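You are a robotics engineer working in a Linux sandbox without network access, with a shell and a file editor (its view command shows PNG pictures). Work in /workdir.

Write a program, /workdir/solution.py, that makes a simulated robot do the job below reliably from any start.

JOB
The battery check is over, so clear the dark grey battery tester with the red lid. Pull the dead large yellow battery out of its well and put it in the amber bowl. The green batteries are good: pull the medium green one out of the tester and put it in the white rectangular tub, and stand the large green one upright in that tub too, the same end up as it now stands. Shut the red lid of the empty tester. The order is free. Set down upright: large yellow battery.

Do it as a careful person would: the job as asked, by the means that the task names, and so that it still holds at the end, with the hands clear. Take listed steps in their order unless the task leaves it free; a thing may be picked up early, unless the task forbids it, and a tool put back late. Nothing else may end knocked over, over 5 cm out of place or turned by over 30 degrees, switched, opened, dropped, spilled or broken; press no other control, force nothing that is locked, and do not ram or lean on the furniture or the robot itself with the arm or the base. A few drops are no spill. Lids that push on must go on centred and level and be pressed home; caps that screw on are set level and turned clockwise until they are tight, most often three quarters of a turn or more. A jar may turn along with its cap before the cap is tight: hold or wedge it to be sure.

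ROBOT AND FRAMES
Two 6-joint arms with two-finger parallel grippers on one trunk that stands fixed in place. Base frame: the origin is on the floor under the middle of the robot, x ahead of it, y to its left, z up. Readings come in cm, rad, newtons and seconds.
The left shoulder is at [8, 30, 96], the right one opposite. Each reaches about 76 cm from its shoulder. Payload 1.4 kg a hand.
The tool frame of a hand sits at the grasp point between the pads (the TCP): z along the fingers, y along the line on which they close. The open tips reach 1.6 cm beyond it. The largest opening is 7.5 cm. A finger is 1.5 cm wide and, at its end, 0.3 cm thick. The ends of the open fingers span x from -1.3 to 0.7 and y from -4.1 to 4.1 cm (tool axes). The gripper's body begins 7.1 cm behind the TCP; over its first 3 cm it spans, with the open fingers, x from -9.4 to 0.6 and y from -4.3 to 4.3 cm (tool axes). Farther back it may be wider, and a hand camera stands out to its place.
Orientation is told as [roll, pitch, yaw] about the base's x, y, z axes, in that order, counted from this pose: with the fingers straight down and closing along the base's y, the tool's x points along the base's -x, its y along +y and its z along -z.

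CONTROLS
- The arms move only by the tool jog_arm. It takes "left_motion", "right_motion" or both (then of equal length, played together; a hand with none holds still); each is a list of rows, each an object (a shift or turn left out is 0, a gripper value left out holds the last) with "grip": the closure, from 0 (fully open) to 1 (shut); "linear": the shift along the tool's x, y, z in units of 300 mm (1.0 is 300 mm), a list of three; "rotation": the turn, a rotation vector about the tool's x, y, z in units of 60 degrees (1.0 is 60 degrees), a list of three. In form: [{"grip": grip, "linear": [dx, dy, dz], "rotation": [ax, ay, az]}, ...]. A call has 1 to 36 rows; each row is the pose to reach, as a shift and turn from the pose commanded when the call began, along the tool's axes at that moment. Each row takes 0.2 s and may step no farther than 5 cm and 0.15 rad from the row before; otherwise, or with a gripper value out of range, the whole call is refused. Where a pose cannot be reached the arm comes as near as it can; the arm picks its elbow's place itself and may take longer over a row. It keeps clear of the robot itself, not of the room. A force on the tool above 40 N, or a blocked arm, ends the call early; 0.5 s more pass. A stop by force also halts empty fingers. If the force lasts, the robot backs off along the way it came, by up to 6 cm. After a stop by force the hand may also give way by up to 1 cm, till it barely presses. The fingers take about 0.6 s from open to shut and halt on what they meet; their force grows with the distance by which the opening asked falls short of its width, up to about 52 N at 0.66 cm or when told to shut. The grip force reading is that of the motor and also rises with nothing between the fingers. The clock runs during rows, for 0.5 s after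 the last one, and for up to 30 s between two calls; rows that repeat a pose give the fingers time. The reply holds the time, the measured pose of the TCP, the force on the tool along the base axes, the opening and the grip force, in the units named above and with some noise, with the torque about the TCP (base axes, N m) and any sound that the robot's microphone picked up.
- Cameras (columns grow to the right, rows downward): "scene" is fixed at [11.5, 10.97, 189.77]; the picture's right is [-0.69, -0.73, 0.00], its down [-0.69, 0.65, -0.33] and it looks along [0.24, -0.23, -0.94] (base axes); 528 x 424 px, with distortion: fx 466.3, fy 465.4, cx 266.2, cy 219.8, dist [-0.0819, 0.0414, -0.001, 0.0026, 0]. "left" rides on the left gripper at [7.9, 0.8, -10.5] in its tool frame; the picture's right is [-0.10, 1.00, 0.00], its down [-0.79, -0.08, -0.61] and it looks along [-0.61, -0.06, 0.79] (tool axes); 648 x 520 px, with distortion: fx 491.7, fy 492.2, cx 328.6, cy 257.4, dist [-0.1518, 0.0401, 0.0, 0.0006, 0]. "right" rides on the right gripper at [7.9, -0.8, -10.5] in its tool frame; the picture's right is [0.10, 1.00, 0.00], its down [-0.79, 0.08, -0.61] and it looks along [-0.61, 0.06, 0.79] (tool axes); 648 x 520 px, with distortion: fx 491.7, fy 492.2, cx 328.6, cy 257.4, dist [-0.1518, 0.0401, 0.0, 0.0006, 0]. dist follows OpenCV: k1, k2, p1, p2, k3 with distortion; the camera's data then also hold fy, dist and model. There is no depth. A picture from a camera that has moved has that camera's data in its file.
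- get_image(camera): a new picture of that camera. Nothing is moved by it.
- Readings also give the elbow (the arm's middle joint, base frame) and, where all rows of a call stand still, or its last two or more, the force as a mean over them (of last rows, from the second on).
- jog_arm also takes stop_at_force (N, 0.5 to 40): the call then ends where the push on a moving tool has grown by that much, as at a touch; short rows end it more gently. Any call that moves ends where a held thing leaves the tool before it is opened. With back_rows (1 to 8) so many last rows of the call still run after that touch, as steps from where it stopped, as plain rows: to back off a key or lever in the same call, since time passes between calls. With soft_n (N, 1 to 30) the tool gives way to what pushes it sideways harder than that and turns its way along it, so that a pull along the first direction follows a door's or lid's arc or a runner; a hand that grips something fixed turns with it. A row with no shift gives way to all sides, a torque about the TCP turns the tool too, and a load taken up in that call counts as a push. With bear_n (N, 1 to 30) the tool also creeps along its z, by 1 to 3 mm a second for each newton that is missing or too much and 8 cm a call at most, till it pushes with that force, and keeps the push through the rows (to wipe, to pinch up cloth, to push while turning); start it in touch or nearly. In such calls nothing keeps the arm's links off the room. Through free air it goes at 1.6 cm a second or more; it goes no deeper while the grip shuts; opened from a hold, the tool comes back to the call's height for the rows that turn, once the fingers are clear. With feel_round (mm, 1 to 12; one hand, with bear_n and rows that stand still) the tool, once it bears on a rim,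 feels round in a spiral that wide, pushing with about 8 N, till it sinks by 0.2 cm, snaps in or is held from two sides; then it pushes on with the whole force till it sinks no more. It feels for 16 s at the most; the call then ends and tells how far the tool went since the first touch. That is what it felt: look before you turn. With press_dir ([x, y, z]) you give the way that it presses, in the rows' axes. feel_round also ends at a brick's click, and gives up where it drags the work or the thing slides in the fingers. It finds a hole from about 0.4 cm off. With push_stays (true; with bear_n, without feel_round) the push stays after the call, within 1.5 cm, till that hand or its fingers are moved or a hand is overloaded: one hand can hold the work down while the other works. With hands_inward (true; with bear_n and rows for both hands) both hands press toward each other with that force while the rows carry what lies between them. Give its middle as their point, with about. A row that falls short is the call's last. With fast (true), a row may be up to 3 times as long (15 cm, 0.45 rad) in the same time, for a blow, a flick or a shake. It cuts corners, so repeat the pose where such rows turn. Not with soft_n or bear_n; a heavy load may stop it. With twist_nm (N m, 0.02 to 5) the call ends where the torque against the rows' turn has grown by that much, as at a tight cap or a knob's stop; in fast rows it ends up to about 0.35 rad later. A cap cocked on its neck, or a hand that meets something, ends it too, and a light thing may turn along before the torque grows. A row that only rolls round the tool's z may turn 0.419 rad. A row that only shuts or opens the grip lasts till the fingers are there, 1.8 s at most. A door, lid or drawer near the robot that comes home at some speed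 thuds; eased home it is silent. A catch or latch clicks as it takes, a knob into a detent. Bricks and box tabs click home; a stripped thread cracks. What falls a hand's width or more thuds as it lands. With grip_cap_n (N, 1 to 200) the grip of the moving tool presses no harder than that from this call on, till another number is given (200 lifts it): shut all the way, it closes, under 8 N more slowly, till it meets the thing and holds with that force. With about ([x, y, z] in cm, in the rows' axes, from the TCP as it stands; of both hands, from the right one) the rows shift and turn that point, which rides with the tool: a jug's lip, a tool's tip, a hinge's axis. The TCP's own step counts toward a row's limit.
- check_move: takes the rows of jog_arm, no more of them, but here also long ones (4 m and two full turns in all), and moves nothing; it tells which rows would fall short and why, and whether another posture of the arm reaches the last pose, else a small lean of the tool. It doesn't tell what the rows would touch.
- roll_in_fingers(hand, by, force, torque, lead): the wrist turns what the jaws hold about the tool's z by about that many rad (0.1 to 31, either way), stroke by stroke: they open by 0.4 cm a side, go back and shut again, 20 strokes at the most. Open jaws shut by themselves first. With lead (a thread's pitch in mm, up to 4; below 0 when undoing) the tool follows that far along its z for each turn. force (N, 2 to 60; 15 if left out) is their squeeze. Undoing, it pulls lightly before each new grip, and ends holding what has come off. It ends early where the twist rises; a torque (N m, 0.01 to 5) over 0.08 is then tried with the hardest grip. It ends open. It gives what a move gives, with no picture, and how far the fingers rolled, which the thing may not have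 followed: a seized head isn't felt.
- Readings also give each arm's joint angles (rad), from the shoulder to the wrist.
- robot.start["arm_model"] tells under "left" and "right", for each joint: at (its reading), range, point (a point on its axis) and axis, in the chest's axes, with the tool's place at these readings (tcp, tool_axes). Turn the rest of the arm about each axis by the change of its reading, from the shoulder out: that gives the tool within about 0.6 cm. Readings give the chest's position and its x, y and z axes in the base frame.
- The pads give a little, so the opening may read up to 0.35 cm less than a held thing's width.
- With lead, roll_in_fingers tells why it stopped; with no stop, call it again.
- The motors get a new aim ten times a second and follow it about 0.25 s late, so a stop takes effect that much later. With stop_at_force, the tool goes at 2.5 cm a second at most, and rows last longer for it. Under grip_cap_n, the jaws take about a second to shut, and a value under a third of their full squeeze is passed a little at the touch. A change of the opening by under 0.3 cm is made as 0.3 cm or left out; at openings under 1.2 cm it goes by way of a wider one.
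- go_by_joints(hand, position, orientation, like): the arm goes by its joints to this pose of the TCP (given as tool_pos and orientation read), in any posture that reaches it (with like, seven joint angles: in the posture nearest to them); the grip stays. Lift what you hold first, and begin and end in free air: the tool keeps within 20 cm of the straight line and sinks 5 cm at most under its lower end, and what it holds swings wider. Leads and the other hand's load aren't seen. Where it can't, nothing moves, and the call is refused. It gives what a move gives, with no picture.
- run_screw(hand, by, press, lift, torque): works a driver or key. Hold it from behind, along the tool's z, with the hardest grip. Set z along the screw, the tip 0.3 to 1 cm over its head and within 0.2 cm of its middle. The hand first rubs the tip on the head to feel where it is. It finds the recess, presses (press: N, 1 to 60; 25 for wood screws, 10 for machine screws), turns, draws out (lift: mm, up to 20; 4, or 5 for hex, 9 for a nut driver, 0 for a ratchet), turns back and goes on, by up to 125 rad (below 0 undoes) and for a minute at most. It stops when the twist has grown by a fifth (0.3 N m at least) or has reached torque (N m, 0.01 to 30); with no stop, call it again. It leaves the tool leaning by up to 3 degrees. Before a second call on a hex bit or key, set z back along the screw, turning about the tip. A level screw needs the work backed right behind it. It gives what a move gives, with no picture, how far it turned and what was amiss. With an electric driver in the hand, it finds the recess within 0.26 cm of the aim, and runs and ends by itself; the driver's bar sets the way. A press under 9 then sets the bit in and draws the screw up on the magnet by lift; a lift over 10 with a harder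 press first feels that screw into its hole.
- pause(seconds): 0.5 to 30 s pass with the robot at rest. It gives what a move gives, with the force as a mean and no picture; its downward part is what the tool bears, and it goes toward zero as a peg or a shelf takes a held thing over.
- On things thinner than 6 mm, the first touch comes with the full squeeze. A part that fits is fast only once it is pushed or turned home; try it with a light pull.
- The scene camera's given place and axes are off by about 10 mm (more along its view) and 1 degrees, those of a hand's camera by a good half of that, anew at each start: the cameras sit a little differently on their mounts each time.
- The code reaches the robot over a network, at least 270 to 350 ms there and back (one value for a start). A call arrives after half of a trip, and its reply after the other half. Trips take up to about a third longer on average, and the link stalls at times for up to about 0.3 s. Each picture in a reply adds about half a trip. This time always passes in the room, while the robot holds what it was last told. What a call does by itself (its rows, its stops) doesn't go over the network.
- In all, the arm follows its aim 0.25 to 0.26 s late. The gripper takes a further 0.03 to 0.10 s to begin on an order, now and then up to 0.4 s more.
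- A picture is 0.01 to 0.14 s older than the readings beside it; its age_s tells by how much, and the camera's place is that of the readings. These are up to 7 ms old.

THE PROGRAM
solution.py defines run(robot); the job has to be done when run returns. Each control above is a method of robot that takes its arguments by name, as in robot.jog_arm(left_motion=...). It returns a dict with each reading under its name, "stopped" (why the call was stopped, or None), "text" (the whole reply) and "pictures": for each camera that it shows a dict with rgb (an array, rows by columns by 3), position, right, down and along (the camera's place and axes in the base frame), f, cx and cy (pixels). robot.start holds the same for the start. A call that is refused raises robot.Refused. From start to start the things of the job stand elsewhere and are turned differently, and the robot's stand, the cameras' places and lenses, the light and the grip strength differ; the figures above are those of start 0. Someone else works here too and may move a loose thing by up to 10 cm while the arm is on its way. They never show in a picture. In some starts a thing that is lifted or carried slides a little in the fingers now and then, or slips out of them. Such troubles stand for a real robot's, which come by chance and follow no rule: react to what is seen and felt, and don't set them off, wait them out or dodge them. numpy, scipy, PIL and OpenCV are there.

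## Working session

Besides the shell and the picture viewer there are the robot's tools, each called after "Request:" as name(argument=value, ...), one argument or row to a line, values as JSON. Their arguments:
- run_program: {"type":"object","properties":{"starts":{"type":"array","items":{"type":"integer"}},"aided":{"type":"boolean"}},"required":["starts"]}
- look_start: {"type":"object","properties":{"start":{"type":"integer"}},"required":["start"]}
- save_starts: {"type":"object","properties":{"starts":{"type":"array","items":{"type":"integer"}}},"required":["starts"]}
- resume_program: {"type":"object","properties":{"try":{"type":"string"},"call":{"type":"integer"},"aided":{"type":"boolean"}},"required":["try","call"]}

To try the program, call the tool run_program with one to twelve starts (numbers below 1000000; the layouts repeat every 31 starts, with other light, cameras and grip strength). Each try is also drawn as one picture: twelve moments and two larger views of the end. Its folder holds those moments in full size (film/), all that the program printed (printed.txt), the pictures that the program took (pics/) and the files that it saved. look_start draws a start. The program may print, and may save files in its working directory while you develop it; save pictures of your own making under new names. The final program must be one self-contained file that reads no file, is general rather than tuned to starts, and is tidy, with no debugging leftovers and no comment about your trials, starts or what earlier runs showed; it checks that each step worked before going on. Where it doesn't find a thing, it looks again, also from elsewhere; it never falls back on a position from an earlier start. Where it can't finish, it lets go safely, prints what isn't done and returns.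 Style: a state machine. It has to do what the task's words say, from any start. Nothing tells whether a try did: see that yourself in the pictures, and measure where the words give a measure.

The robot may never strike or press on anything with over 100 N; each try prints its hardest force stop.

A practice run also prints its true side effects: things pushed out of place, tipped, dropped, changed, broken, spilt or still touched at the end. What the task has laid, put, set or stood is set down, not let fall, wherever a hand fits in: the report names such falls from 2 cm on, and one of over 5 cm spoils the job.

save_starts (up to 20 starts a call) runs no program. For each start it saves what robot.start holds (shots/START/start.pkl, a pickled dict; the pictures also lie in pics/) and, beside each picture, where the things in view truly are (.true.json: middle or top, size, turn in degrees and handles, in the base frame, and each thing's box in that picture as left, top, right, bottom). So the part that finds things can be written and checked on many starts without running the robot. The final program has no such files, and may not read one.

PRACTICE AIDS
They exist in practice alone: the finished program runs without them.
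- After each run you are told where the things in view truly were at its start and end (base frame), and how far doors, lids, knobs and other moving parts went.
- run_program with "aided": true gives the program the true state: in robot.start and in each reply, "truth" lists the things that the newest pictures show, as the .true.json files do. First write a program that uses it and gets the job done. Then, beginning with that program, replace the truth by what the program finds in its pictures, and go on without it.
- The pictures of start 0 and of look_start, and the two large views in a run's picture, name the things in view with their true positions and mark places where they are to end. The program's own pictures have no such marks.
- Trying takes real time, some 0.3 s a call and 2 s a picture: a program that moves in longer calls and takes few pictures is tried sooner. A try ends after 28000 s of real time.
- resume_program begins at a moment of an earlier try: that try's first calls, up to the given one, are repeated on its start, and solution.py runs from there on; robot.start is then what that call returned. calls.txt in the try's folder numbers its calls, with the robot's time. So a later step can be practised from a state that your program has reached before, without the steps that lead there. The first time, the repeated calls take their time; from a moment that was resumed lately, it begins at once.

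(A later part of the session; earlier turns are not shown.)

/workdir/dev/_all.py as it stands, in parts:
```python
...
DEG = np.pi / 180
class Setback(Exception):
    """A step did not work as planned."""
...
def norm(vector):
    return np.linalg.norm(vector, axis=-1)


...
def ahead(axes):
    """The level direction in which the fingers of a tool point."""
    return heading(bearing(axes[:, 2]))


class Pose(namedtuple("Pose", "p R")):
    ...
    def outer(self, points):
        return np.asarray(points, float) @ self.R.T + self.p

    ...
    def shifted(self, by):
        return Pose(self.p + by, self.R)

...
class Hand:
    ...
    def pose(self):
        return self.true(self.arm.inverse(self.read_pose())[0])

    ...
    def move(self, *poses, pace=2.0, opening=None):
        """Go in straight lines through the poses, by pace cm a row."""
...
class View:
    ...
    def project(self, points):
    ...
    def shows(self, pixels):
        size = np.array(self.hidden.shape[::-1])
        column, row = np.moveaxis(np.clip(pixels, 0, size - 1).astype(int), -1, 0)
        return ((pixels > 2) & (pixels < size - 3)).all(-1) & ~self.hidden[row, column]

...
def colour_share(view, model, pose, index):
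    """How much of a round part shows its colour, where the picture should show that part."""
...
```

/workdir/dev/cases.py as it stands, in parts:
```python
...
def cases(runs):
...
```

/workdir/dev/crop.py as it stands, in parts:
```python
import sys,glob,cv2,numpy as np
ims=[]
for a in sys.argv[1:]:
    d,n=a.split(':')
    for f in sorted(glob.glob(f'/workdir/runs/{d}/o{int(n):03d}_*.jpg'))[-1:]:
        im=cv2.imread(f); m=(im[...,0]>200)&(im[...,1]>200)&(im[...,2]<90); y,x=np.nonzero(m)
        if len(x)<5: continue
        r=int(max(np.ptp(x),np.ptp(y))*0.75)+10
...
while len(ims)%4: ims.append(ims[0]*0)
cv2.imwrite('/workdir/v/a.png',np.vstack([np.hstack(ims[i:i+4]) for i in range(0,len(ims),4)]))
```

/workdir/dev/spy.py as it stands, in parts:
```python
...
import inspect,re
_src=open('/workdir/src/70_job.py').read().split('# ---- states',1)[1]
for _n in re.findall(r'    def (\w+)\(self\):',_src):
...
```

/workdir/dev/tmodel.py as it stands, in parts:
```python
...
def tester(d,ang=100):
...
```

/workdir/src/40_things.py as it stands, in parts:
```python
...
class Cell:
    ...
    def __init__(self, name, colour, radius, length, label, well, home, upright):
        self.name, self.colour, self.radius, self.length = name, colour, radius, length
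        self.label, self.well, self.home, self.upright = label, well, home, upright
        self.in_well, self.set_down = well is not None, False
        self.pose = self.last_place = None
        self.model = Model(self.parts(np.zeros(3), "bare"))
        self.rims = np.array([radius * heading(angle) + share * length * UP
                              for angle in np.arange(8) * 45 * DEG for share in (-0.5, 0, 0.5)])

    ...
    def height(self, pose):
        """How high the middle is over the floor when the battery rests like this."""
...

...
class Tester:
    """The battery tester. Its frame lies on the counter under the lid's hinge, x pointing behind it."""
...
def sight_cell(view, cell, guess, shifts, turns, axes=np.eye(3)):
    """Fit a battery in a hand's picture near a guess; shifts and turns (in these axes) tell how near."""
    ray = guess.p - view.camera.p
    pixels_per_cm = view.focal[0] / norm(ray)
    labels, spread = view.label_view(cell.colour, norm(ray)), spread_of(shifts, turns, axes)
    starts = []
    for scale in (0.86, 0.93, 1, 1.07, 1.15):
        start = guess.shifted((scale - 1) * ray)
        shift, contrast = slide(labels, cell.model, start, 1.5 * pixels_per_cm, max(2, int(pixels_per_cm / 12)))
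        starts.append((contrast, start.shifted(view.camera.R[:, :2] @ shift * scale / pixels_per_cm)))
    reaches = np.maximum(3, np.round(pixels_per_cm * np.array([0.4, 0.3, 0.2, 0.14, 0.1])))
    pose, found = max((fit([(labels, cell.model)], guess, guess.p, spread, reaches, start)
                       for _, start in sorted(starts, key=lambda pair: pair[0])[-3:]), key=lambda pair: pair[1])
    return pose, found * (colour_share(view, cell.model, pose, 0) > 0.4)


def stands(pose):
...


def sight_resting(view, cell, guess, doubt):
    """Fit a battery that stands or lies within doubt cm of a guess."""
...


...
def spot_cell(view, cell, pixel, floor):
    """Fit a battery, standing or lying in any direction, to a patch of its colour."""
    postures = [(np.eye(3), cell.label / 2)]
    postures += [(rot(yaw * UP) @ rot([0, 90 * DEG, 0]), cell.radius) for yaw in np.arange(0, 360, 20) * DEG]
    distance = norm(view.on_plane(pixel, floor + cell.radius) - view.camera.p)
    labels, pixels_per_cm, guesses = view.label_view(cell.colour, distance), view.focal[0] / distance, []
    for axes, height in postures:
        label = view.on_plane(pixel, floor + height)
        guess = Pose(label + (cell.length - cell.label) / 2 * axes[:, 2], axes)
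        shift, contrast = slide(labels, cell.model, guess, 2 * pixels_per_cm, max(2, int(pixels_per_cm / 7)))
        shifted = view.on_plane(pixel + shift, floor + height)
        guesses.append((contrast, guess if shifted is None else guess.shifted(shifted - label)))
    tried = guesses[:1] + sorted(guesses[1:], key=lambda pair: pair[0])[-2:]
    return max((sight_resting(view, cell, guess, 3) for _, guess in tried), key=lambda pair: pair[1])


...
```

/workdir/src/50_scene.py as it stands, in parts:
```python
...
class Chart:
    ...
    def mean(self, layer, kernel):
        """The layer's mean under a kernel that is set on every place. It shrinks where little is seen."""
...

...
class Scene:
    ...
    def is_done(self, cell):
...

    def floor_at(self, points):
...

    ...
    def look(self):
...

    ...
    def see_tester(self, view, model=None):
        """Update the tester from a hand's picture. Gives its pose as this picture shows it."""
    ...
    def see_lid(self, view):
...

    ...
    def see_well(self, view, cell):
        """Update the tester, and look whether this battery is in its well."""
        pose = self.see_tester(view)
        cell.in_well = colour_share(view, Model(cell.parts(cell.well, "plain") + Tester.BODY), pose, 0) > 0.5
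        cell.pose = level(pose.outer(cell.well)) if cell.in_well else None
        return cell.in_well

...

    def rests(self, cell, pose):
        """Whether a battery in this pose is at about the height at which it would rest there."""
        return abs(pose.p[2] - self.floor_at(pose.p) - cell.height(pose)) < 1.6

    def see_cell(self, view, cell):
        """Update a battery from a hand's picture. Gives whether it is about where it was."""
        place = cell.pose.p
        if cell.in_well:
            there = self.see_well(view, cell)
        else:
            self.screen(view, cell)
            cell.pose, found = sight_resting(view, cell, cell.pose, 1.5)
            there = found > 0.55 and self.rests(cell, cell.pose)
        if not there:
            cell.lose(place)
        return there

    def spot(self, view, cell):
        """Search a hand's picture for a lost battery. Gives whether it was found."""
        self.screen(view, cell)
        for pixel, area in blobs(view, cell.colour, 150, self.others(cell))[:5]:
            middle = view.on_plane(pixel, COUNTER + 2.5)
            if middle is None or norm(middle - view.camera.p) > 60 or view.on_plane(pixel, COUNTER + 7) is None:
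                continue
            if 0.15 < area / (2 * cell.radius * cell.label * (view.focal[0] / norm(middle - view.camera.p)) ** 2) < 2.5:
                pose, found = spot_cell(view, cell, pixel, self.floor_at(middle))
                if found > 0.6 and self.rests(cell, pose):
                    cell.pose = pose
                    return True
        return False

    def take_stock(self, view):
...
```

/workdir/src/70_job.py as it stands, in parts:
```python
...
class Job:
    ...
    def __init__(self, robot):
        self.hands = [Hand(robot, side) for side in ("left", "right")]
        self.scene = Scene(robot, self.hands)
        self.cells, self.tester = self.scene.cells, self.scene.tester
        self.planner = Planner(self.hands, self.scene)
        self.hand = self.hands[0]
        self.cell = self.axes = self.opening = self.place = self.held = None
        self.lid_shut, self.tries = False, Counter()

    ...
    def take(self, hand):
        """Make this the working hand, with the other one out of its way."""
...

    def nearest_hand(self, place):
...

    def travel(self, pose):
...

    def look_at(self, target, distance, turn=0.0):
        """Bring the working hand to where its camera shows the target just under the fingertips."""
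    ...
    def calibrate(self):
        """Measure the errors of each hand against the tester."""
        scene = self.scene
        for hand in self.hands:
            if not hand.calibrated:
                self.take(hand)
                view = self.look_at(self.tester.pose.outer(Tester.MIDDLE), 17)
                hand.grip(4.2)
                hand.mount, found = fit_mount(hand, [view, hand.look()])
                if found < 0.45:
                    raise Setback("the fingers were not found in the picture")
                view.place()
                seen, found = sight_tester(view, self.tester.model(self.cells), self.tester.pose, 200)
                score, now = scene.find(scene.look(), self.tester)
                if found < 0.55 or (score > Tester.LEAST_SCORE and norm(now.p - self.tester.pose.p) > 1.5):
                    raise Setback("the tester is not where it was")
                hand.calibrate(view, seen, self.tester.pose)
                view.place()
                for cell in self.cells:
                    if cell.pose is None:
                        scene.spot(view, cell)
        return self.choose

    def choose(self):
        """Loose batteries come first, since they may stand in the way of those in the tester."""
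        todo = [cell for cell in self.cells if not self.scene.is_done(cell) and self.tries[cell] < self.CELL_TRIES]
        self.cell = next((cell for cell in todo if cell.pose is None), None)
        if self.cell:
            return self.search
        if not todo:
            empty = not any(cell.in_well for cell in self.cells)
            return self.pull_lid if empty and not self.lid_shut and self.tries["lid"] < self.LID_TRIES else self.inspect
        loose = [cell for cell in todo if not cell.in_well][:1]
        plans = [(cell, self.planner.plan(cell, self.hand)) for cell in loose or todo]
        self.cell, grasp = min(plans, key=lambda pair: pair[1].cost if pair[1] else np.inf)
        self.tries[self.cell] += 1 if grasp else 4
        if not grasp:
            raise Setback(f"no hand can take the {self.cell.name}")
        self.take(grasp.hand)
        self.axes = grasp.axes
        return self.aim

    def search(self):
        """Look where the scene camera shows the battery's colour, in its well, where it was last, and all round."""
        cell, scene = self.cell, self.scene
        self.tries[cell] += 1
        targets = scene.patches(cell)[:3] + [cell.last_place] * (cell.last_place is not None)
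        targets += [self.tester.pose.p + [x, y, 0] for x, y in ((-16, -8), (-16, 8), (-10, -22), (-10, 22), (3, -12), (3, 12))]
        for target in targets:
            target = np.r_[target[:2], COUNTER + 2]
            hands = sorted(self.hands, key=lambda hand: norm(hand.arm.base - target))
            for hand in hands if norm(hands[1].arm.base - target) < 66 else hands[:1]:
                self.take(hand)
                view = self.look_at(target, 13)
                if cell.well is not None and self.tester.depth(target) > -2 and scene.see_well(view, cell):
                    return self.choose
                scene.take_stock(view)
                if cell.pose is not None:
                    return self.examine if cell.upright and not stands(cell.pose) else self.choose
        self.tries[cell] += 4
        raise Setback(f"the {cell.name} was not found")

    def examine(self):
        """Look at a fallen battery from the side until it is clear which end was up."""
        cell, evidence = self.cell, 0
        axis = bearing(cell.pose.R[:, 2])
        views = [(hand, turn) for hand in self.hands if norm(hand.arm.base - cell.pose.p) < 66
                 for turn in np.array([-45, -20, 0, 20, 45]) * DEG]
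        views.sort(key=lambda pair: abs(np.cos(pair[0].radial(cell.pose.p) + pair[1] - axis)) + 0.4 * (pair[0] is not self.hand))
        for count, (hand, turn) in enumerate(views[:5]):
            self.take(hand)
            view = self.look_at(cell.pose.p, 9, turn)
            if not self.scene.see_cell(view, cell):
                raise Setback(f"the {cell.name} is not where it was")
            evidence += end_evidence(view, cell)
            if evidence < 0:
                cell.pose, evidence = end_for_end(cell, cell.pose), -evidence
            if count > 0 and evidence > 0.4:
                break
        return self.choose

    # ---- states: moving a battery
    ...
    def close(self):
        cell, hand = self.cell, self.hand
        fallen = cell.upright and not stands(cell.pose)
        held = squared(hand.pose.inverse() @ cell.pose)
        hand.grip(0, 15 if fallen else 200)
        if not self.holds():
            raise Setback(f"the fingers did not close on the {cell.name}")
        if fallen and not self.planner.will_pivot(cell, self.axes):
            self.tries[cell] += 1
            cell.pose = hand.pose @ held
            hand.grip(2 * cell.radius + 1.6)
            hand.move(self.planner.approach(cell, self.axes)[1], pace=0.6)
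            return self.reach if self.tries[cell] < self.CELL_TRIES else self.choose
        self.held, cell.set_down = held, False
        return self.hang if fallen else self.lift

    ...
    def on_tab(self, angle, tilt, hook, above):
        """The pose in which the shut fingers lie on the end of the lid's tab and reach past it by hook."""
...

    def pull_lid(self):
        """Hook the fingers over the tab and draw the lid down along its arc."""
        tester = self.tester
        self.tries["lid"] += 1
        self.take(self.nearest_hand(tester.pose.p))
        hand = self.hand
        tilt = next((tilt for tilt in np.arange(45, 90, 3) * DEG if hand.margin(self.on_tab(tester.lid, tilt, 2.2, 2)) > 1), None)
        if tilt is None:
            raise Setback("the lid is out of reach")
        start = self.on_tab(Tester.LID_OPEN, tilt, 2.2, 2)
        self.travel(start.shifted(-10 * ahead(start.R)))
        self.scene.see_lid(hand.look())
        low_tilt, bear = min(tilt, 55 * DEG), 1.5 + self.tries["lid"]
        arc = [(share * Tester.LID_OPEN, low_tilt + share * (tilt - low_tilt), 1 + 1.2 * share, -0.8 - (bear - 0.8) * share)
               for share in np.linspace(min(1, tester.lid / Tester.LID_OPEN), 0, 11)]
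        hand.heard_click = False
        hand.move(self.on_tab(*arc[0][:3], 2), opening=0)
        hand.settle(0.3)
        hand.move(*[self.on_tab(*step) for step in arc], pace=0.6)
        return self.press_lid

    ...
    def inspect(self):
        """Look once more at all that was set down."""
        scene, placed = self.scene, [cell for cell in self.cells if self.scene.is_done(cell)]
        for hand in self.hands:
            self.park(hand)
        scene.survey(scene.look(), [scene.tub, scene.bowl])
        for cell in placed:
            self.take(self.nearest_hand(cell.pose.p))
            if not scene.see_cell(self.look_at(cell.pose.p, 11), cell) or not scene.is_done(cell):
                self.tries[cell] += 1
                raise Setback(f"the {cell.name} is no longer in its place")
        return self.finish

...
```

```bash
cd /workdir; grep -A3 "^\[48\]\|^\[185\]" runs/018_start1/log.txt | cut -c1-150; grep -A3 "^\[151\]" runs/018_start2/log.txt | cut -c1-150;  grep -B1 -A3 "^\[143\]" runs/018_start4/log.txt | cut -c1-150; grep -B4 -A3 "^\[22\]" runs/018_start5/log.txt | cut -c1-150; grep -A2 "^\[58\]\|^\[69\]" runs/018_start7/log.txt | cut -c1-150
cat > dev/ovs.py <<'E'
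import sys,glob,cv2,numpy as np
ims=[]; cols=int(sys.argv[1])
for a in sys.argv[2:]:
    d,ns=a.split(':')
    for n in ns.split(','):
        for f in sorted(glob.glob(f'/workdir/runs/{d}/o{int(n):03d}_*.jpg'))[:1]:
            im=cv2.imread(f); im=np.pad(im,((0,520-im.shape[0]),(0,648-im.shape[1]),(0,0))); cv2.putText(im,d[4:],(5,25),0,0.8,(255,0,255),2); ims.append(im)
while len(ims)%cols: ims.append(ims[0]*0)
M=np.vstack([np.hstack(ims[i:i+cols]) for i in range(0,len(ims),cols)]); s=min(1,1500/M.shape[1])
cv2.imwrite('/workdir/v/a.png',cv2.resize(M,None,fx=s,fy=s,interpolation=cv2.INTER_AREA))
E
python3 dev/ovs.py 4 018_start1:48,185 018_start2:151 018_start4:143 018_start5:22 018_start7:58,69 018_start6:$(grep -A6 "== pull_lid" runs/018_start6/log.txt | grep pic | head -1 | sed 's/\[\([0-9]*\)\].*/\1/')
```

```text
[48] pic right large[59.3, -4.3, 94.8]
     fit [61.23 -3.23 92.95] up=[-0.02  0.    1.  ] f=0.62 
!! SETBACK verify the large green battery did not stay as it was set down
== recover large green battery 
--
[185] pic right 
     fit [61.32 -3.21 92.88] up=[-0.02  0.01  1.  ] f=0.62 
!! SETBACK inspect the large green battery is no longer in its place
== recover  
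[151] pic left medium[52.8, -12.8, 94.3]
     fit [ 52.78 -14.04  94.2 ] up=[-0.    0.02  1.  ] f=0.00 
!! SETBACK verify the medium green battery did not stay as it was set down
== recover medium green battery 
[142] r t=230 n=4 read=[45.81 -2.27 99.57] F=[1.  1.1 2.9] w=7.5 gf=0.0  
[143] pic right medium[52.0, 8.5, 93.9]
     fit [53.2  -0.35 94.92] up=[0. 0. 1.] f=0.00 
!! SETBACK aim the medium green battery is not where it was
== recover medium green battery 
     plan ('large green battery', ('right', np.float64(0.0)))
== aim large green battery right tilt 30 yaw 39 slope 0 skew 0 at [48.82  4.14 93.01] up [-0.78 -0.63 -0.03]
[20] r t=47 n=6 read=[ 39.79  -2.27 106.35] F=[6.4 4.9 5.4] w=7.5 gf=0.2  
[21] r t=49 n=3 read=[ 42.03  -0.27 101.67] F=[ 0.8 -0.3  1.8] w=7.5 gf=0.0  
[22] pic right 
     fit [51.73  5.02 91.62] up=[-0.83 -0.56  0.02] f=0.41 
!! SETBACK aim the large green battery is not where it was
== recover large green battery 
[58] pic right 
     fit [58.1  -5.2  91.72] up=[ 0.01 -0.    1.  ] f=0.69 
!! SETBACK reach the medium green battery has moved
--
[69] pic right 
     fit [58.19 -5.4  91.62] up=[0.01 0.   1.  ] f=0.70 
!! SETBACK aim the medium green battery is not where it was
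```

View /workdir/v/a.png

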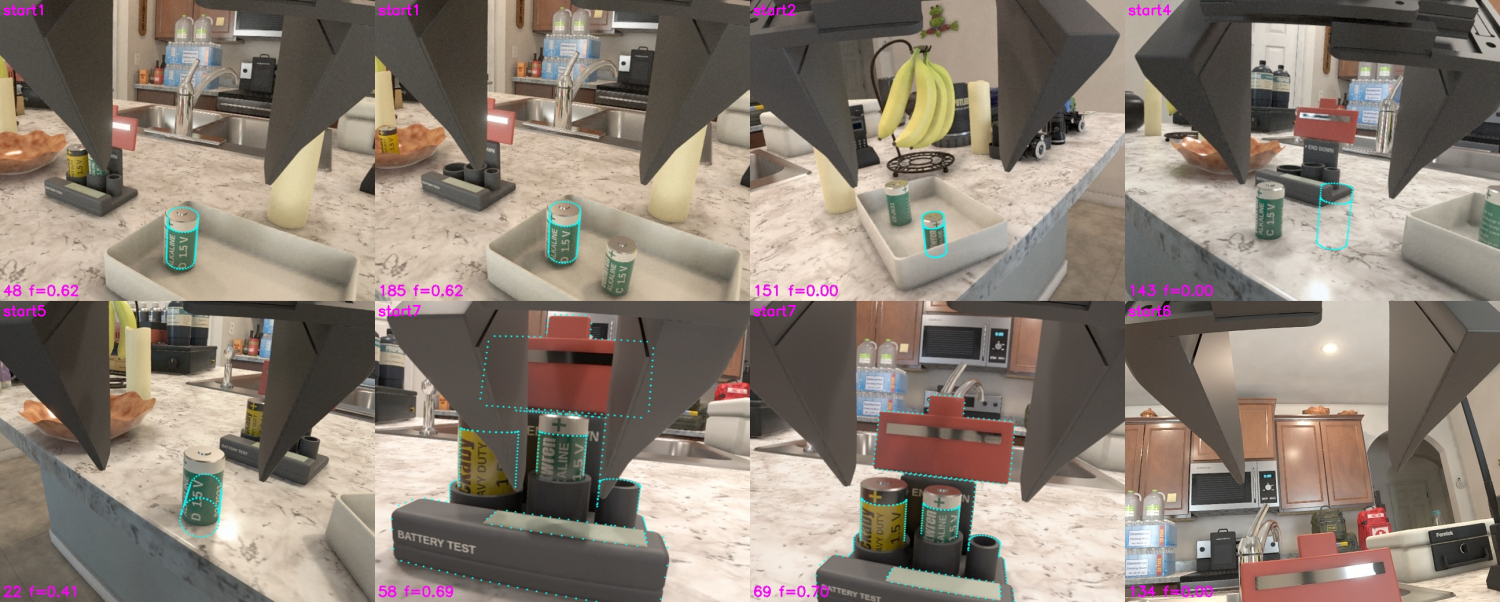

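```bash
cd /workdir; sed -n '/== calibrate/,/== choose/p' runs/018_start5/log.txt | head -30 | grep -v "^\[.*read" | cut -c1-140; python3 dev/crop.py 018_start1:48 018_start1:185 018_start2:151 018_start5:22
cat > dev/t9.py <<'E'
exec(open('/workdir/dev/cases.py').read())
import sys
for d,c,v,cell,T,tilt in cases(sys.argv[1:]):
    if norm(c['tool'].p-c['pose'].p)<4: continue
    P=c['pose']; ray=T-v.camera.p; e=P.p-T
    print(d[4:],c['n'],c['side'][0],cell.name[0]+cell.colour[0],f"dist {norm(ray):.0f} range {100*(norm(P.p-v.camera.p)/norm(ray)-1):+.0f}% err {e} f={c['found']:.2f} share {colour_share(v,cell.model,P,0):.2f}")
E
cd dev; python3 t9.py 018_start{0,1,2,3,4,5,6,7} | awk '{k=$1" "$3" "$4" "$6" "$8; if(!(k in s)){s[k]=1; print}}' | awk '$6>20' | head -70
```

```text
== calibrate  
[9] pic left tester[66.2, 5.0, 95.0]
[11] pic left 
     fit [ 0.51  0.24 -1.48] up=[-0.01  0.    1.  ] f=0.77 
     fit [71.57  2.99 94.66] up=[-0.1  -0.02  1.  ] f=0.89 
[12] pic scene 
     find_tester 0.73 [70.59  5.25] -1
     fit [50.21  4.57 94.3 ] up=[-0.   -0.02  1.  ] f=0.71 
     fit [48.82  4.14 93.01] up=[-0.78 -0.63 -0.03] f=0.80 
     fit [48.89  5.2  93.32] up=[-0.8  0.6 -0. ] f=0.48 
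[16] pic right 
[18] pic right 
     fit [-0.14  0.1  -0.67] up=[-0.   -0.01  1.  ] f=0.71 
     fit [70.23  6.51 92.09] up=[ 0.   -0.07  1.  ] f=0.85 
[19] pic scene 
     find_tester 0.70 [70.58  5.25] -1
== choose  
== calibrate  
== choose  
== calibrate  
== choose  
== calibrate  
== choose  
== calibrate  
start0 19 r lg dist 24 range -1% err [-0.27 -0.15  0.28] f=0.92 share 0.92
start0 45 r lg dist 28 range -1% err [-0.37 -0.52 -0.05] f=0.89 share 0.89
start0 79 r mg dist 29 range -0% err [-0.2  -0.54 -0.17] f=0.63 share 0.78
start0 113 r ly dist 30 range -1% err [-0.21  0.06  0.45] f=0.91 share 0.79
start0 133 l ly dist 29 range -1% err [-0.02  0.58 -0.07] f=0.81 share 0.88
start0 136 r mg dist 28 range +0% err [-0.1  -0.52 -0.31] f=0.66 share 0.77
start1 21 r lg dist 23 range -1% err [-0.05 -0.68 -0.01] f=0.80 share 0.85
start1 48 r lg dist 30 range +10% err [ 2.24  0.51 -1.85] f=0.62 share 0.79
start1 53 r lg dist 30 range +9% err [ 1.91  0.37 -1.91] f=0.60 share 0.77
start1 56 l lg dist 34 range +2% err [ 0.4  -0.72 -0.27] f=0.85 share 0.53
start1 86 l ly dist 31 range -0% err [-0.12  0.79 -0.09] f=0.85 share 0.94
start1 130 l mg dist 30 range +4% err [ 0.49 -0.75 -0.88] f=0.84 share 0.70
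start1 134 r mg dist 23 range -0% err [ 0.2  -0.64 -0.16] f=0.84 share 0.87
start1 161 r mg dist 28 range +2% err [ 0.25 -0.5  -0.77] f=0.65 share 0.68
start1 185 r lg dist 29 range +10% err [ 2.33  0.53 -1.92] f=0.62 share 0.77
start1 190 r mg dist 27 range +2% err [ 0.42 -0.55 -0.63] f=0.64 share 0.64
start1 193 l mg dist 37 range +4% err [ 0.76 -1.35 -0.59] f=0.83 share 0.57
start1 205 l mg dist 36 range +4% err [ 0.72 -1.32 -0.52] f=0.78 share 0.59
start1 217 l mg dist 37 range +5% err [ 0.77 -1.45 -0.63] f=0.82 share 0.55
start2 21 r lg dist 25 range -2% err [-0.5  -0.26  0.09] f=0.94 share 1.00
start2 53 r lg dist 30 range -0% err [-0.1  -0.5  -0.36] f=0.86 share 1.00
start2 96 l ly dist 29 range +1% err [-0.    0.81 -0.12] f=0.76 share 0.91
start2 151 l mg dist 35 range +2% err [ 0.11 -0.77 -0.1 ] f=0.00 share 0.38
start2 156 r lg dist 37 range +1% err [ 0.37 -0.29 -0.48] f=0.84 share 1.00
start2 180 r lg dist 30 range +0% err [-0.05 -0.43 -0.38] f=0.86 share 1.00
start2 186 r mg dist 29 range -2% err [-1.58  0.49 -0.6 ] f=0.69 share 0.42
start3 21 r lg dist 25 range -2% err [-0.4  -0.21  0.1 ] f=0.94 share 0.72
start3 51 r lg dist 31 range -0% err [-0.05 -0.67 -0.28] f=0.85 share 0.56
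start3 107 l ly dist 29 range +0% err [-0.07  0.46 -0.13] f=0.82 share 0.86
start3 161 l mg dist 30 range +3% err [ 0.34 -0.59 -0.81] f=0.83 share 0.60
start3 165 r mg dist 24 range +0% err [ 0.16 -0.33 -0.23] f=0.83 share 0.88
start3 197 r mg dist 29 range +2% err [ 0.19 -0.36 -0.78] f=0.67 share 0.77
start3 227 r mg dist 31 range +2% err [ 0.32 -0.22 -0.76] f=0.71 share 0.77
start4 21 r lg dist 25 range -2% err [-0.49 -0.18  0.27] f=0.73 share 0.96
start4 58 r lg dist 30 range -1% err [-0.39 -0.25 -0.08] f=0.74 share 0.93
start4 105 l ly dist 29 range +0% err [ 0.07  0.57 -0.15] f=0.86 share 0.64
start4 139 l mg dist 28 range +3% err [ 0.28 -0.69 -0.58] f=0.83 share 0.51
start4 155 l mg dist 27 range +2% err [ 0.2  -0.31 -0.44] f=0.64 share 0.48
start4 159 r mg dist 24 range -1% err [-0.22 -0.03  0.02] f=0.75 share 0.82
start4 197 r mg dist 30 range +0% err [-0.13 -0.32 -0.45] f=0.62 share 0.76
start4 245 r lg dist 31 range -1% err [-0.36 -0.24 -0.08] f=0.72 share 0.93
start4 248 l ly dist 29 range +1% err [ 0.09  0.34 -0.2 ] f=0.83 share 0.62
start4 251 r mg dist 30 range +1% err [-0.04 -0.22 -0.47] f=0.62 share 0.76
start5 22 r lg dist 24 range +11% err [ 1.14  0.88 -2.78] f=0.41 share 0.83
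start5 28 l lg dist 30 range -0% err [-0.16 -0.24  0.03] f=0.87 share 0.73
start5 32 r lg dist 24 range -1% err [-0.28 -0.11  0.18] f=0.95 share 0.93
start5 56 r lg dist 28 range -2% err [-0.61 -0.46  0.16] f=0.86 share 0.78
start5 84 l ly dist 27 range -2% err [-0.39  0.85  0.33] f=0.82 share 0.77
start5 119 l mg dist 33 range +3% err [ 0.34 -0.93 -0.24] f=0.74 share 0.57
start5 142 r lg dist 29 range -2% err [-0.62 -0.36  0.18] f=0.82 share 0.77
start5 145 l ly dist 28 range -1% err [-0.26  0.58  0.27] f=0.84 share 0.78
start5 148 r mg dist 29 range +0% err [-0.12 -0.07 -0.36] f=0.63 share 0.65
start6 21 r lg dist 26 range -2% err [-0.31 -0.45  0.11] f=0.73 share 0.98
start6 51 r lg dist 30 range -1% err [-0.07 -0.79 -0.03] f=0.69 share 0.94
start6 85 l ly dist 28 range +1% err [ 0.08  0.57 -0.34] f=0.70 share 0.82
start6 131 l mg dist 32 range +3% err [ 0.36 -1.   -0.19] f=0.77 share 0.47
start6 154 r lg dist 30 range -0% err [ 0.09 -0.76 -0.14] f=0.68 share 0.94
start6 157 l ly dist 28 range +0% err [-0.08  0.4  -0.2 ] f=0.83 share 0.78
start6 160 r mg dist 30 range +2% err [ 0.51 -0.4  -0.61] f=0.66 share 0.64
start7 19 r lg dist 22 range -2% err [-0.27 -0.19  0.21] f=0.76 share 0.65
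start7 48 r lg dist 27 range -1% err [-0.38 -0.46  0.1 ] f=0.71 share 0.63
start7 150 r ly dist 29 range -2% err [-0.36 -0.33  0.42] f=0.85 share 0.70
start7 154 r lg dist 28 range -1% err [-0.36 -0.25  0.09] f=0.78 share 0.62
start7 157 l ly dist 28 range -1% err [-0.19  0.26 -0.08] f=0.84 share 0.94
```

View /workdir/v/a.png

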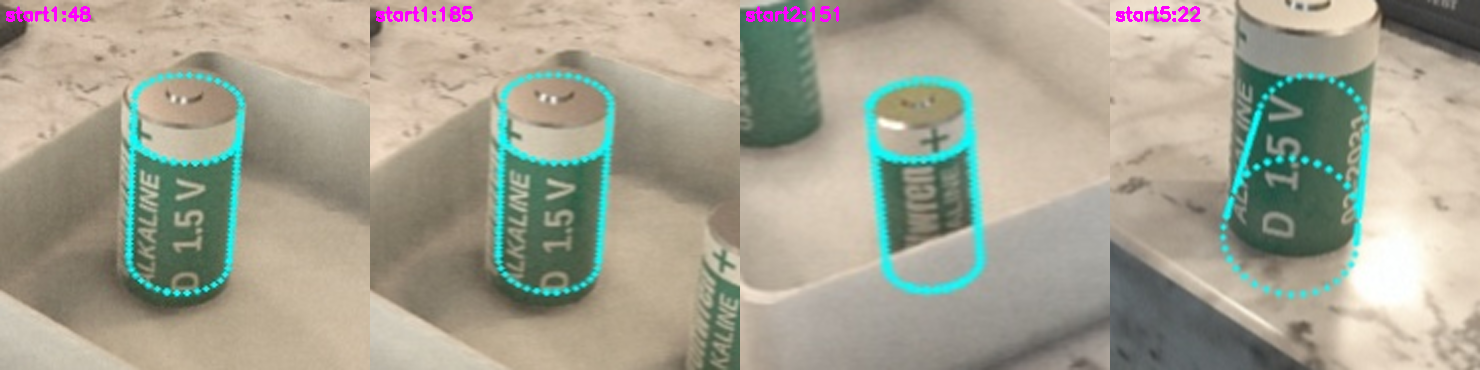

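```bash
cd /workdir; cat > dev/ed.py <<'E'
def sub(path, old, new):
    path='/workdir/src/'+path if not path.startswith('/') else path
    s=open(path).read(); assert s.count(old)==1,(path,old,s.count(old)); open(path,'w').write(s.replace(old,new))
E
cd dev; python3 - <<'E'
from ed import sub
sub('40_things.py','colour_share(view, cell.model, pose, 0) > 0.4','colour_share(view, cell.model, pose, 0) > 0.25')
sub('40_things.py','''    return max((sight_resting(view, cell, guess, 3) for _, guess in tried), key=lambda pair: pair[1])
''','''    return max((sight_resting(view, cell, guess, 3) for _, guess in tried), key=lambda pair: pair[1] + 0.06 * stands(pair[0]))
''')
sub('40_things.py','self.in_well, self.set_down = well is not None, False','self.in_well, self.set_down, self.ends_known = well is not None, False, True')
p='50_scene.py'
sub(p,'pose, 0) > 0.5','pose, 0) > 0.15')
sub(p,'''    def rests(self, cell, pose):
        """Whether a battery in this pose is at about the height at which it would rest there."""
        return abs(pose.p[2] - self.floor_at(pose.p) - cell.height(pose)) < 1.6
''','''    def off_floor(self, cell, pose):
        """How far a battery in this pose is from the height at which it would rest there."""
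        return abs(pose.p[2] - self.floor_at(pose.p) - cell.height(pose))
''')
sub(p,'there = found > 0.55 and self.rests(cell, cell.pose)','there = found > 0.5 and self.off_floor(cell, cell.pose) < 2.5')
sub(p,'''        """Search a hand's picture for a lost battery. Gives whether it was found."""''','''        """Search a hand's picture for a lost battery. One that the picture's edge cuts off needs another look."""''')
sub(p,'''                if found > 0.6 and self.rests(cell, pose):
                    cell.pose = pose
                    return True
        return False
''','''                if found > 0.55 and self.off_floor(cell, pose) < 1.7:
                    cell.last_place = pose.p
                    if view.shows(view.project(pose.outer(cell.rims))).mean() > 0.85:
                        cell.pose, cell.ends_known = pose, stands(pose)
                    return
''')
p='70_job.py'
sub(p,'self.lid_shut, self.tries = False, Counter()','self.lid_shut, self.inspected, self.tries = False, [], Counter()')
sub(p,'''        if not todo:
            empty''','''        self.cell = next((cell for cell in todo if cell.upright and not cell.ends_known), None)
        if self.cell:
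            return self.examine
        if not todo:
            empty''')
sub(p,'''                view = self.look_at(target, 13)
''','''                view = self.look_at(target, 13, (0, 25, -25)[self.tries[cell] % 3] * DEG)
''')
sub(p,'''        cell, scene = self.cell, self.scene
        self.tries[cell] += 1
        targets''','''        cell, scene = self.cell, self.scene
        self.tries[cell] += 1
        targets''')
sub(p,'''                    return self.examine if cell.upright and not stands(cell.pose) else self.choose
''','''                    return self.choose
''')
sub(p,'''            if count > 0 and evidence > 0.4:
                break
''','''            if count > 0 and evidence > 0.4:
                break
        cell.ends_known = True
''')
sub(p,'''        self.held, cell.set_down = held, False
''','''        self.held, cell.set_down, self.inspected = held, False, []
''')
sub(p,'''        hand = self.hand
        tilt = next((tilt for tilt in np.arange(45, 90, 3)''','''        hand = self.hand
        self.scene.see_lid(self.look_at(tester.pose.outer(Tester.MIDDLE), 14))
        tilt = next((tilt for tilt in np.arange(45, 90, 3)''')
sub(p,'''        start = self.on_tab(Tester.LID_OPEN, tilt, 2.2, 2)
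        self.travel(start.shifted(-10 * ahead(start.R)))
        self.scene.see_lid(hand.look())
''','')
sub(p,'''        hand.heard_click = False
        hand.move(self.on_tab(*arc[0][:3], 2), opening=0)
''','''        over = self.on_tab(*arc[0][:3], 2)
        self.travel(over.shifted(-9 * ahead(over.R)))
        self.scene.see_tester(hand.look())
        hand.heard_click = False
        hand.move(self.on_tab(*arc[0][:3], 2), opening=0)
''')
sub(p,'''        scene, placed = self.scene, [cell for cell in self.cells if self.scene.is_done(cell)]
''','''        scene = self.scene
''')
sub(p,'''        for cell in placed:
            self.take(self.nearest_hand(cell.pose.p))
            if not scene.see_cell(self.look_at(cell.pose.p, 11), cell) or not scene.is_done(cell):
                self.tries[cell] += 1
                raise Setback(f"the {cell.name} is no longer in its place")
''','''        for cell in self.cells:
            if scene.is_done(cell) and cell not in self.inspected:
                self.inspected.append(cell)
                self.take(self.nearest_hand(cell.pose.p))
                if not scene.see_cell(self.look_at(cell.pose.p, 11), cell) or not scene.is_done(cell):
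                    raise Setback(f"the {cell.name} is no longer in its place")
''')
E
cd ..; ./mk.sh; cat > dev/sum.sh <<'E'
#!/bin/sh
# short trace of runs: sum.sh 018
for d in /workdir/runs/$1_start*; do echo "--- $(basename $d) $(grep -c '^\[' $d/log.txt) calls $(grep -o ' t=[0-9]*' $d/log.txt | tail -1) lid $(grep lid_angle $d/log.txt | awk '{printf "%s ",$2}') presses $(sed -n '/== press_lid/,/== check_lid/p' $d/log.txt | grep -c '^\[') clicks $(grep -c click $d/log.txt)"; awk '/^\[/{n=$1} /^!!/{print n, substr($0,12,110)} /^== (examine|hang|search)/{print n,$0}' $d/log.txt | head -${2:-14}; done
E
```

```text
1886 solution.py
```

Request:
run_program(
  starts=[8,10,13,14,19,36],
  aided=true,
)

```text
start 8: the program ran to its end; ended at 304 s after 159 calls; force stops 0; side effects: none; picture: runs/019_start8/film.png
truly, at the start (base frame, cm): large battery middle [67.0, 18.4, 95.6], turned -90.0 degrees; amber bowl middle [67.7, 34.8, 93.6], turned 109.0 degrees; medium battery middle [67.0, 14.2, 96.2], turned -90.0 degrees; battery tub middle [59.5, -5.4, 93.4], turned 92.0 degrees; large battery middle [48.2, 14.8, 94.4], turned 111.0 degrees; battery tester lid middle [70.4, 15.0, 101.3], turned to 100.0 degrees (shut 0.0, open 100.0); battery tester middle [66.2, 15.0, 95.0], turned -90.0 degrees; led candle middle [75.6, -12.7, 99.3], turned 60.0 degrees; led candle middle [74.1, 52.4, 99.4], turned 10.0 degrees
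truly, at the end (base frame, cm): large battery middle [68.2, 34.4, 95.0], turned -75.0 degrees; amber bowl middle [67.7, 34.8, 93.6], turned 109.0 degrees; medium battery middle [57.5, -7.6, 94.3], turned -90.0 degrees; battery tub middle [59.5, -5.4, 93.4], turned 92.0 degrees; large battery middle [59.9, -1.2, 94.8], turned 93.0 degrees; battery tester lid middle [68.6, 15.4, 99.2], turned to -0.0 degrees (shut 0.0, open 100.0); headlamp switch middle [61.7, -54.0, 98.2], slid to -0.0 (shut 0.0, open 0.2); headlamp head middle [61.0, -53.9, 95.0], turned to 0.0 degrees (shut 0.0, open 60.0); tail cap middle [60.5, -70.7, 107.2], turned -160.0 degrees; short flashlight switch middle [59.9, -68.9, 95.8], slid to -0.0 (shut 0.0, open 0.2); headlamp middle [65.4, -54.4, 95.8], turned -96.0 degrees
truly, parts that move: battery tester lid turns from 0 (shut) to 100 (open) degrees: 100 at the start, -0 to 100 on the way, -0 at the end; two-way radio talk key slides from 0 (shut) to 2 (open) mm: -0 at the start, -0 to -0 on the way, -0 at the end; tap lever turns from 0 (shut) to 35 (open) degrees: 0 at the start, 0 to 0 on the way, 0 at the end; soap pump head slides from 0 (shut) to 14 (open) mm: -0 at the start, -0 to -0 on the way, -0 at the end; two-way radio weather key slides from 0 (shut) to 2 (open) mm: -0 at the start, -0 to -0 on the way, -0 at the end; two-way radio one key slides from 0 (shut) to 1 (open) mm: -0 at the start, -0 to -0 on the way, -0 at the end; two-way radio four key slides from 0 (shut) to 1 (open) mm: -0 at the start, -0 to -0 on the way, -0 at the end; two-way radio seven key slides from 0 (shut) to 1 (open) mm: -0 at the start, -0 to -0 on the way, -0 at the end
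press_lid: a move was refused: row 7 steps farther than a row can; nothing moved
press_lid: a move was refused: row 1 steps farther than a row can; nothing moved
The job is done.

start 10: the program ran to its end; ended at 251 s after 128 calls; force stops 0; side effects: d cell3 was dropped, not set down; large battery was let fall 7 cm into its place; picture: runs/019_start10/film.png
truly, at the start (base frame, cm): large battery middle [67.0, 18.4, 95.6], turned -90.0 degrees; amber bowl middle [55.7, 39.6, 93.6], turned -109.0 degrees; medium battery middle [67.0, 14.2, 96.2], turned -90.0 degrees; battery tub middle [57.5, -5.2, 93.4], turned -85.0 degrees; large battery middle [54.4, 18.2, 94.4], turned 56.0 degrees; battery tester lid middle [70.4, 15.0, 101.3], turned to 100.0 degrees (shut 0.0, open 100.0); battery tester middle [66.2, 15.0, 95.0], turned -90.0 degrees; led candle middle [75.6, -12.7, 99.3], turned 60.0 degrees; bunch of bananas middle [77.8, -37.6, 107.7], turned -90.0 degrees; banana stand middle [80.2, -35.8, 106.5], turned -90.0 degrees
truly, at the end (base frame, cm): large battery middle [66.3, 24.9, 93.1], turned -98.0 degrees; amber bowl middle [55.7, 39.6, 93.6], turned -109.0 degrees; medium battery middle [66.7, 14.3, 96.2], turned -88.0 degrees; battery tub middle [57.5, -5.2, 93.4], turned -85.0 degrees; large battery middle [58.0, -1.0, 94.8], turned 46.0 degrees; battery tester lid middle [70.1, 15.3, 101.3], turned to 100.0 degrees (shut 0.0, open 100.0); headlamp switch middle [61.7, -54.0, 98.2], slid to -0.0 (shut 0.0, open 0.2); headlamp head middle [61.0, -53.9, 95.0], turned to 0.0 degrees (shut 0.0, open 60.0); headlamp middle [65.4, -54.4, 95.8], turned -96.0 degrees; tail cap middle [60.5, -70.7, 107.2],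 turned -160.0 degrees; short flashlight switch middle [59.9, -68.9, 95.8], slid to -0.0 (shut 0.0, open 0.2); short flashlight middle [60.5, -70.7, 98.8], turned -160.0 degrees
truly, parts that move: battery tester lid turns from 0 (shut) to 100 (open) degrees: 100 at the start, 100 to 100 on the way, 100 at the end; headlamp head turns from 0 (shut) to 60 (open) degrees: 0 at the start, 0 to 0 on the way, 0 at the end; headlamp switch slides from 0 (shut) to 2 (open) mm: -0 at the start, -0 to -0 on the way, -0 at the end; tap lever turns from 0 (shut) to 35 (open) degrees: 0 at the start, 0 to 0 on the way, 0 at the end; short flashlight switch slides from 0 (shut) to 2 (open) mm: -0 at the start, -0 to -0 on the way, -0 at the end
lift: the left arm stopped: stopped in row 1 (left hand): the held thing left the tool; the commanded pose is now the measured one
carry: the left arm stopped: stopped in row 9 (left hand): the held thing left the tool; the commanded pose is now the measured one
examine: there is no pose to look from
examine: there is no pose to look from
examine: there is no pose to look from
examine: there is no pose to look from
examine: there is no pose to look from
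examine: there is no pose to look from
examine: there is no pose to look from
examine: there is no pose to look from
examine: there is no pose to look from
examine: there is no pose to look from
examine: there is no pose to look from
examine: there is no pose to look from
examine: there is no pose to look from
examine: there is no pose to look from
examine: there is no pose to look from
examine: there is no pose to look from
examine: there is no pose to look from
examine: there is no pose to look from
examine: there is no pose to look from
examine: there is no pose to look from
examine: there is no pose to look from
examine: there is no pose to look from
examine: there is no pose to look from
examine: there is no pose to look from
examine: there is no pose to look from
examine: there is no pose to look from
examine: there is no pose to look from
examine: there is no pose to look from
Not done: the large yellow battery is not set down in the bowl; the medium green battery is not set down in the tub; the lid is not shut

start 13: the program ran to its end; ended at 280 s after 126 calls; force stops 0; side effects: d cell1 tipped; large battery was let fall 3 cm into its place; picture: runs/019_start13/film.png
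truly, at the start (base frame, cm): large battery middle [67.0, -11.6, 95.6], turned -90.0 degrees; amber bowl middle [58.9, 18.9, 93.6], turned 4.0 degrees; medium battery middle [67.0, -15.8, 96.2], turned -90.0 degrees; battery tub middle [59.3, -38.1, 93.4], turned 66.0 degrees; large battery middle [48.0, -21.0, 94.4], turned -35.0 degrees; battery tester lid middle [70.4, -15.0, 101.3], turned to 100.0 degrees (shut 0.0, open 100.0); battery tester middle [66.2, -15.0, 95.0], turned -90.0 degrees; petroleum jelly tub middle [50.4, 60.3, 96.1], turned -88.0 degrees; led candle middle [74.1, 22.4, 99.4], turned 10.0 degrees; led candle middle [75.6, -42.7, 99.3], turned 60.0 degrees; bunch of bananas middle [77.6, 41.3, 108.7], turned -90.0 degrees; banana stand middle [80.1, 40.7, 106.5], turned -90.0 degrees
truly, at the end (base frame, cm): large battery middle [67.0, -11.6, 95.6], turned -90.0 degrees; amber bowl middle [58.9, 18.9, 93.6], turned 4.0 degrees; medium battery middle [67.0, -15.8, 96.2], turned -90.0 degrees; battery tub middle [59.8, -38.5, 93.4], turned 63.0 degrees; large battery middle [54.4, -26.9, 94.7], turned -29.0 degrees; battery tester lid middle [70.4, -15.0, 101.3], turned to 100.0 degrees (shut 0.0, open 100.0); petroleum jelly tub middle [50.4, 60.3, 96.1], turned -88.0 degrees
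truly, parts that move: battery tester lid turns from 0 (shut) to 100 (open) degrees: 100 at the start, 100 to 100 on the way, 100 at the end
carry: the right arm stopped: stopped in row 8 (right hand): the held thing left the tool; the commanded pose is now the measured one
search: the large green battery was not found
search: the large green battery was not found
examine: there is no pose to look from
examine: there is no pose to look from
examine: there is no pose to look from
examine: there is no pose to look from
examine: there is no pose to look from
examine: there is no pose to look from
examine: there is no pose to look from
examine: there is no pose to look from
examine: there is no pose to look from
examine: there is no pose to look from
examine: there is no pose to look from
examine: there is no pose to look from
examine: there is no pose to look from
examine: there is no pose to look from
examine: there is no pose to look from
examine: there is no pose to look from
examine: there is no pose to look from
examine: there is no pose to look from
examine: there is no pose to look from
examine: there is no pose to look from
examine: there is no pose to look from
examine: there is no pose to look from
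examine: there is no pose to look from
examine: there is no pose to look from
examine: there is no pose to look from
examine: there is no pose to look from
examine: there is no pose to look from
Not done: the large green battery is not set down in the tub; the large yellow battery is not set down in the bowl; the medium green battery is not set down in the tub; the lid is not shut

start 14: the program ran to its end; ended at 314 s after 156 calls; force stops 0; side effects: none; picture: runs/019_start14/film.png
truly, at the start (base frame, cm): large battery middle [67.0, -1.6, 95.6], turned -90.0 degrees; amber bowl middle [55.4, 21.3, 93.6], turned 19.0 degrees; medium battery middle [67.0, -5.8, 96.2], turned -90.0 degrees; battery tub middle [52.0, -26.8, 93.4], turned -91.0 degrees; large battery middle [47.6, -8.9, 94.4], turned -1.0 degrees; battery tester lid middle [70.4, -5.0, 101.3], turned to 100.0 degrees (shut 0.0, open 100.0); battery tester middle [66.2, -5.0, 95.0], turned -90.0 degrees; led candle middle [74.1, 32.4, 99.4], turned 10.0 degrees
truly, at the end (base frame, cm): large battery middle [55.9, 21.0, 95.0], turned -81.0 degrees; amber bowl middle [55.4, 21.3, 93.6], turned 19.0 degrees; medium battery middle [52.6, -29.2, 94.3], turned -110.0 degrees; battery tub middle [52.0, -26.8, 93.4], turned -91.0 degrees; large battery middle [52.9, -21.0, 94.8], turned -8.0 degrees; battery tester lid middle [70.3, -4.3, 101.3], turned to 100.0 degrees (shut 0.0, open 100.0)
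truly, parts that move: battery tester lid turns from 0 (shut) to 100 (open) degrees: 100 at the start, 100 to 100 on the way, 100 at the end; tap lever turns from 0 (shut) to 35 (open) degrees: 0 at the start, 0 to 0 on the way, 0 at the end
pull_lid: the tester is not where it was
pull_lid: the tester is not where it was
pull_lid: the tester is not where it was
pull_lid: the tester is not where it was
Not done: the lid is not shut

start 19: the program ran to its end; ended at 1085 s after 504 calls; force stops 0; side effects: none; picture: runs/019_start19/film.png
truly, at the start (base frame, cm): large battery middle [67.0, 18.4, 95.6], turned -90.0 degrees; amber bowl middle [65.1, 34.1, 93.6], turned 91.0 degrees; medium battery middle [67.0, 14.2, 96.2], turned -90.0 degrees; battery tub middle [57.4, -16.7, 93.4], turned 96.0 degrees; large battery middle [54.1, 6.6, 94.4], turned -28.0 degrees; battery tester lid middle [70.4, 15.0, 101.3], turned to 100.0 degrees (shut 0.0, open 100.0); battery tester middle [66.2, 15.0, 95.0], turned -90.0 degrees; headlamp head middle [61.0, -53.9, 95.0], turned to 0.0 degrees (shut 0.0, open 60.0); headlamp switch middle [61.7, -54.0, 98.2], slid to -0.0 (shut 0.0, open 0.2); headlamp middle [65.4, -54.4, 95.8], turned -96.0 degrees; led candle middle [75.6, -12.7, 99.3], turned 60.0 degrees; headlamp band middle [69.0, -60.7, 93.1], its own corners [[63.3, -58.0, 91.5], [64.1, -50.4, 91.5], [64.1, -50.4, 94.7], [63.3, -58.0, 94.7]], 18% lying open; led candle middle [74.1, 52.4, 99.4], turned 10.0 degrees; bunch of bananas middle [77.8, -37.6, 107.7], turned -90.0 degrees; banana stand middle [80.2, -35.8, 106.5], turned -90.0 degrees; led candle middle [74.4, -53.5, 100.6], turned 110.0 degrees
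truly, at the end (base frame, cm): large battery middle [65.4, 33.2, 95.0], turned -75.0 degrees; amber bowl middle [65.1, 34.1, 93.6], turned 91.0 degrees; medium battery middle [59.4, -19.8, 94.3], turned -106.0 degrees; battery tub middle [57.4, -16.7, 93.4], turned 96.0 degrees; large battery middle [58.8, -11.8, 94.8], turned -47.0 degrees; battery tester lid middle [67.5, 15.5, 99.3], turned to 4.0 degrees (shut 0.0, open 100.0); headlamp switch middle [61.7, -54.0, 98.2], slid to -0.0 (shut 0.0, open 0.2); headlamp head middle [61.0, -53.9, 95.0], turned to 0.0 degrees (shut 0.0, open 60.0); tail cap middle [60.5, -70.7, 107.2], turned -160.0 degrees; short flashlight switch middle [59.9, -68.9, 95.8], slid to -0.0 (shut 0.0, open 0.2)
truly, parts that move: battery tester lid turns from 0 (shut) to 100 (open) degrees: 100 at the start, 3.9 to 100 on the way, 4 at the end; headlamp head turns from 0 (shut) to 60 (open) degrees: 0 at the start, 0 to 0 on the way, 0 at the end; headlamp switch slides from 0 (shut) to 2 (open) mm: -0 at the start, -0 to -0 on the way, -0 at the end; two-way radio weather key slides from 0 (shut) to 2 (open) mm: -0 at the start, -0 to -0 on the way, -0 at the end; two-way radio talk key slides from 0 (shut) to 2 (open) mm: -0 at the start, -0 to -0 on the way, -0 at the end; two-way radio one key slides from 0 (shut) to 1 (open) mm: -0 at the start, -0 to -0 on the way, -0 at the end; two-way radio four key slides from 0 (shut) to 1 (open) mm: -0 at the start, -0 to -0 on the way, -0 at the end; two-way radio two key slides from 0 (shut) to 1 (open) mm: -0 at the start, -0 to -0 on the way, -0 at the end
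reach: the medium green battery has moved
press_lid: a move was refused: row 1 steps farther than a row can; nothing moved
survey: the tester was not found
survey: the tester was not found
survey: the tester was not found
survey: the tester was not found
survey: the tester was not found
survey: the tester was not found
survey: the tester was not found
survey: the tester was not found
survey: the tester was not found
survey: the tester was not found
survey: the tester was not found
survey: the tester was not found
survey: the tester was not found
survey: the tester was not found
pull_lid: there is no pose to look from
survey: the tester was not found
survey: the tester was not found
survey: the tester was not found
survey: the tester was not found
survey: the tester was not found
survey: the tester was not found
survey: the tester was not found
survey: the tester was not found
survey: the tester was not found
survey: the tester was not found
survey: the tester was not found
survey: the tester was not found
survey: the tester was not found
Not done: the lid is not shut

start 36: the program ran to its end; ended at 383 s after 201 calls; force stops 0; side effects: none; picture: runs/019_start36/film.png
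truly, at the start (base frame, cm): large battery middle [67.0, 8.4, 95.6], turned -90.0 degrees; amber bowl middle [54.7, 30.0, 93.6], turned 12.0 degrees; medium battery middle [67.0, 4.2, 96.2], turned -90.0 degrees; battery tub middle [57.2, -17.0, 93.4], turned 136.0 degrees; large battery middle [50.0, 3.9, 94.4], turned -118.0 degrees; battery tester lid middle [70.4, 5.0, 101.3], turned to 100.0 degrees (shut 0.0, open 100.0); led candle middle [75.6, -22.7, 99.3], turned 60.0 degrees; battery tester middle [66.2, 5.0, 95.0], turned -90.0 degrees
truly, at the end (base frame, cm): large battery middle [55.7, 28.2, 95.0], turned -81.0 degrees; amber bowl middle [54.7, 30.0, 93.6], turned 12.0 degrees; medium battery middle [54.1, -13.7, 94.3], turned -120.0 degrees; battery tub middle [57.2, -17.0, 93.4], turned 136.0 degrees; large battery middle [61.0, -18.9, 94.8], turned -152.0 degrees; battery tester lid middle [69.8, 5.3, 100.1], turned to 24.1 degrees (shut 0.0, open 100.0); headlamp switch middle [61.7, -64.0, 98.2], slid to -0.0 (shut 0.0, open 0.2); headlamp head middle [61.0, -63.9, 95.0], turned to 0.0 degrees (shut 0.0, open 60.0); petroleum jelly tub middle [50.4, 80.3, 96.1], turned -88.0 degrees
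truly, parts that move: battery tester lid turns from 0 (shut) to 100 (open) degrees: 100 at the start, 3.8 to 100 on the way, 24.1 at the end; two-way radio weather key slides from 0 (shut) to 2 (open) mm: -0 at the start, -0 to -0 on the way, -0 at the end; two-way radio one key slides from 0 (shut) to 1 (open) mm: -0 at the start, -0 to -0 on the way, -0 at the end; two-way radio four key slides from 0 (shut) to 1 (open) mm: -0 at the start, -0 to -0 on the way, -0 at the end; two-way radio seven key slides from 0 (shut) to 1 (open) mm: -0 at the start, -0 to -0 on the way, -0 at the end; two-way radio two key slides from 0 (shut) to 1 (open) mm: -0 at the start, -0 to -0 on the way, -0 at the end; two-way radio five key slides from 0 (shut) to 1 (open) mm: -0 at the start, -0 to -0 on the way, -0 at the end; tap lever turns from 0 (shut) to 35 (open) degrees: 0 at the start, 0 to 0 on the way, 0 at the end
press_lid: a move was refused: row 7 steps farther than a row can; nothing moved
check_lid: the lid did not shut
press_lid: a move was refused: row 7 steps farther than a row can; nothing moved
press_lid: a move was refused: row 1 steps farther than a row can; nothing moved
Not done: the lid is not shut
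```

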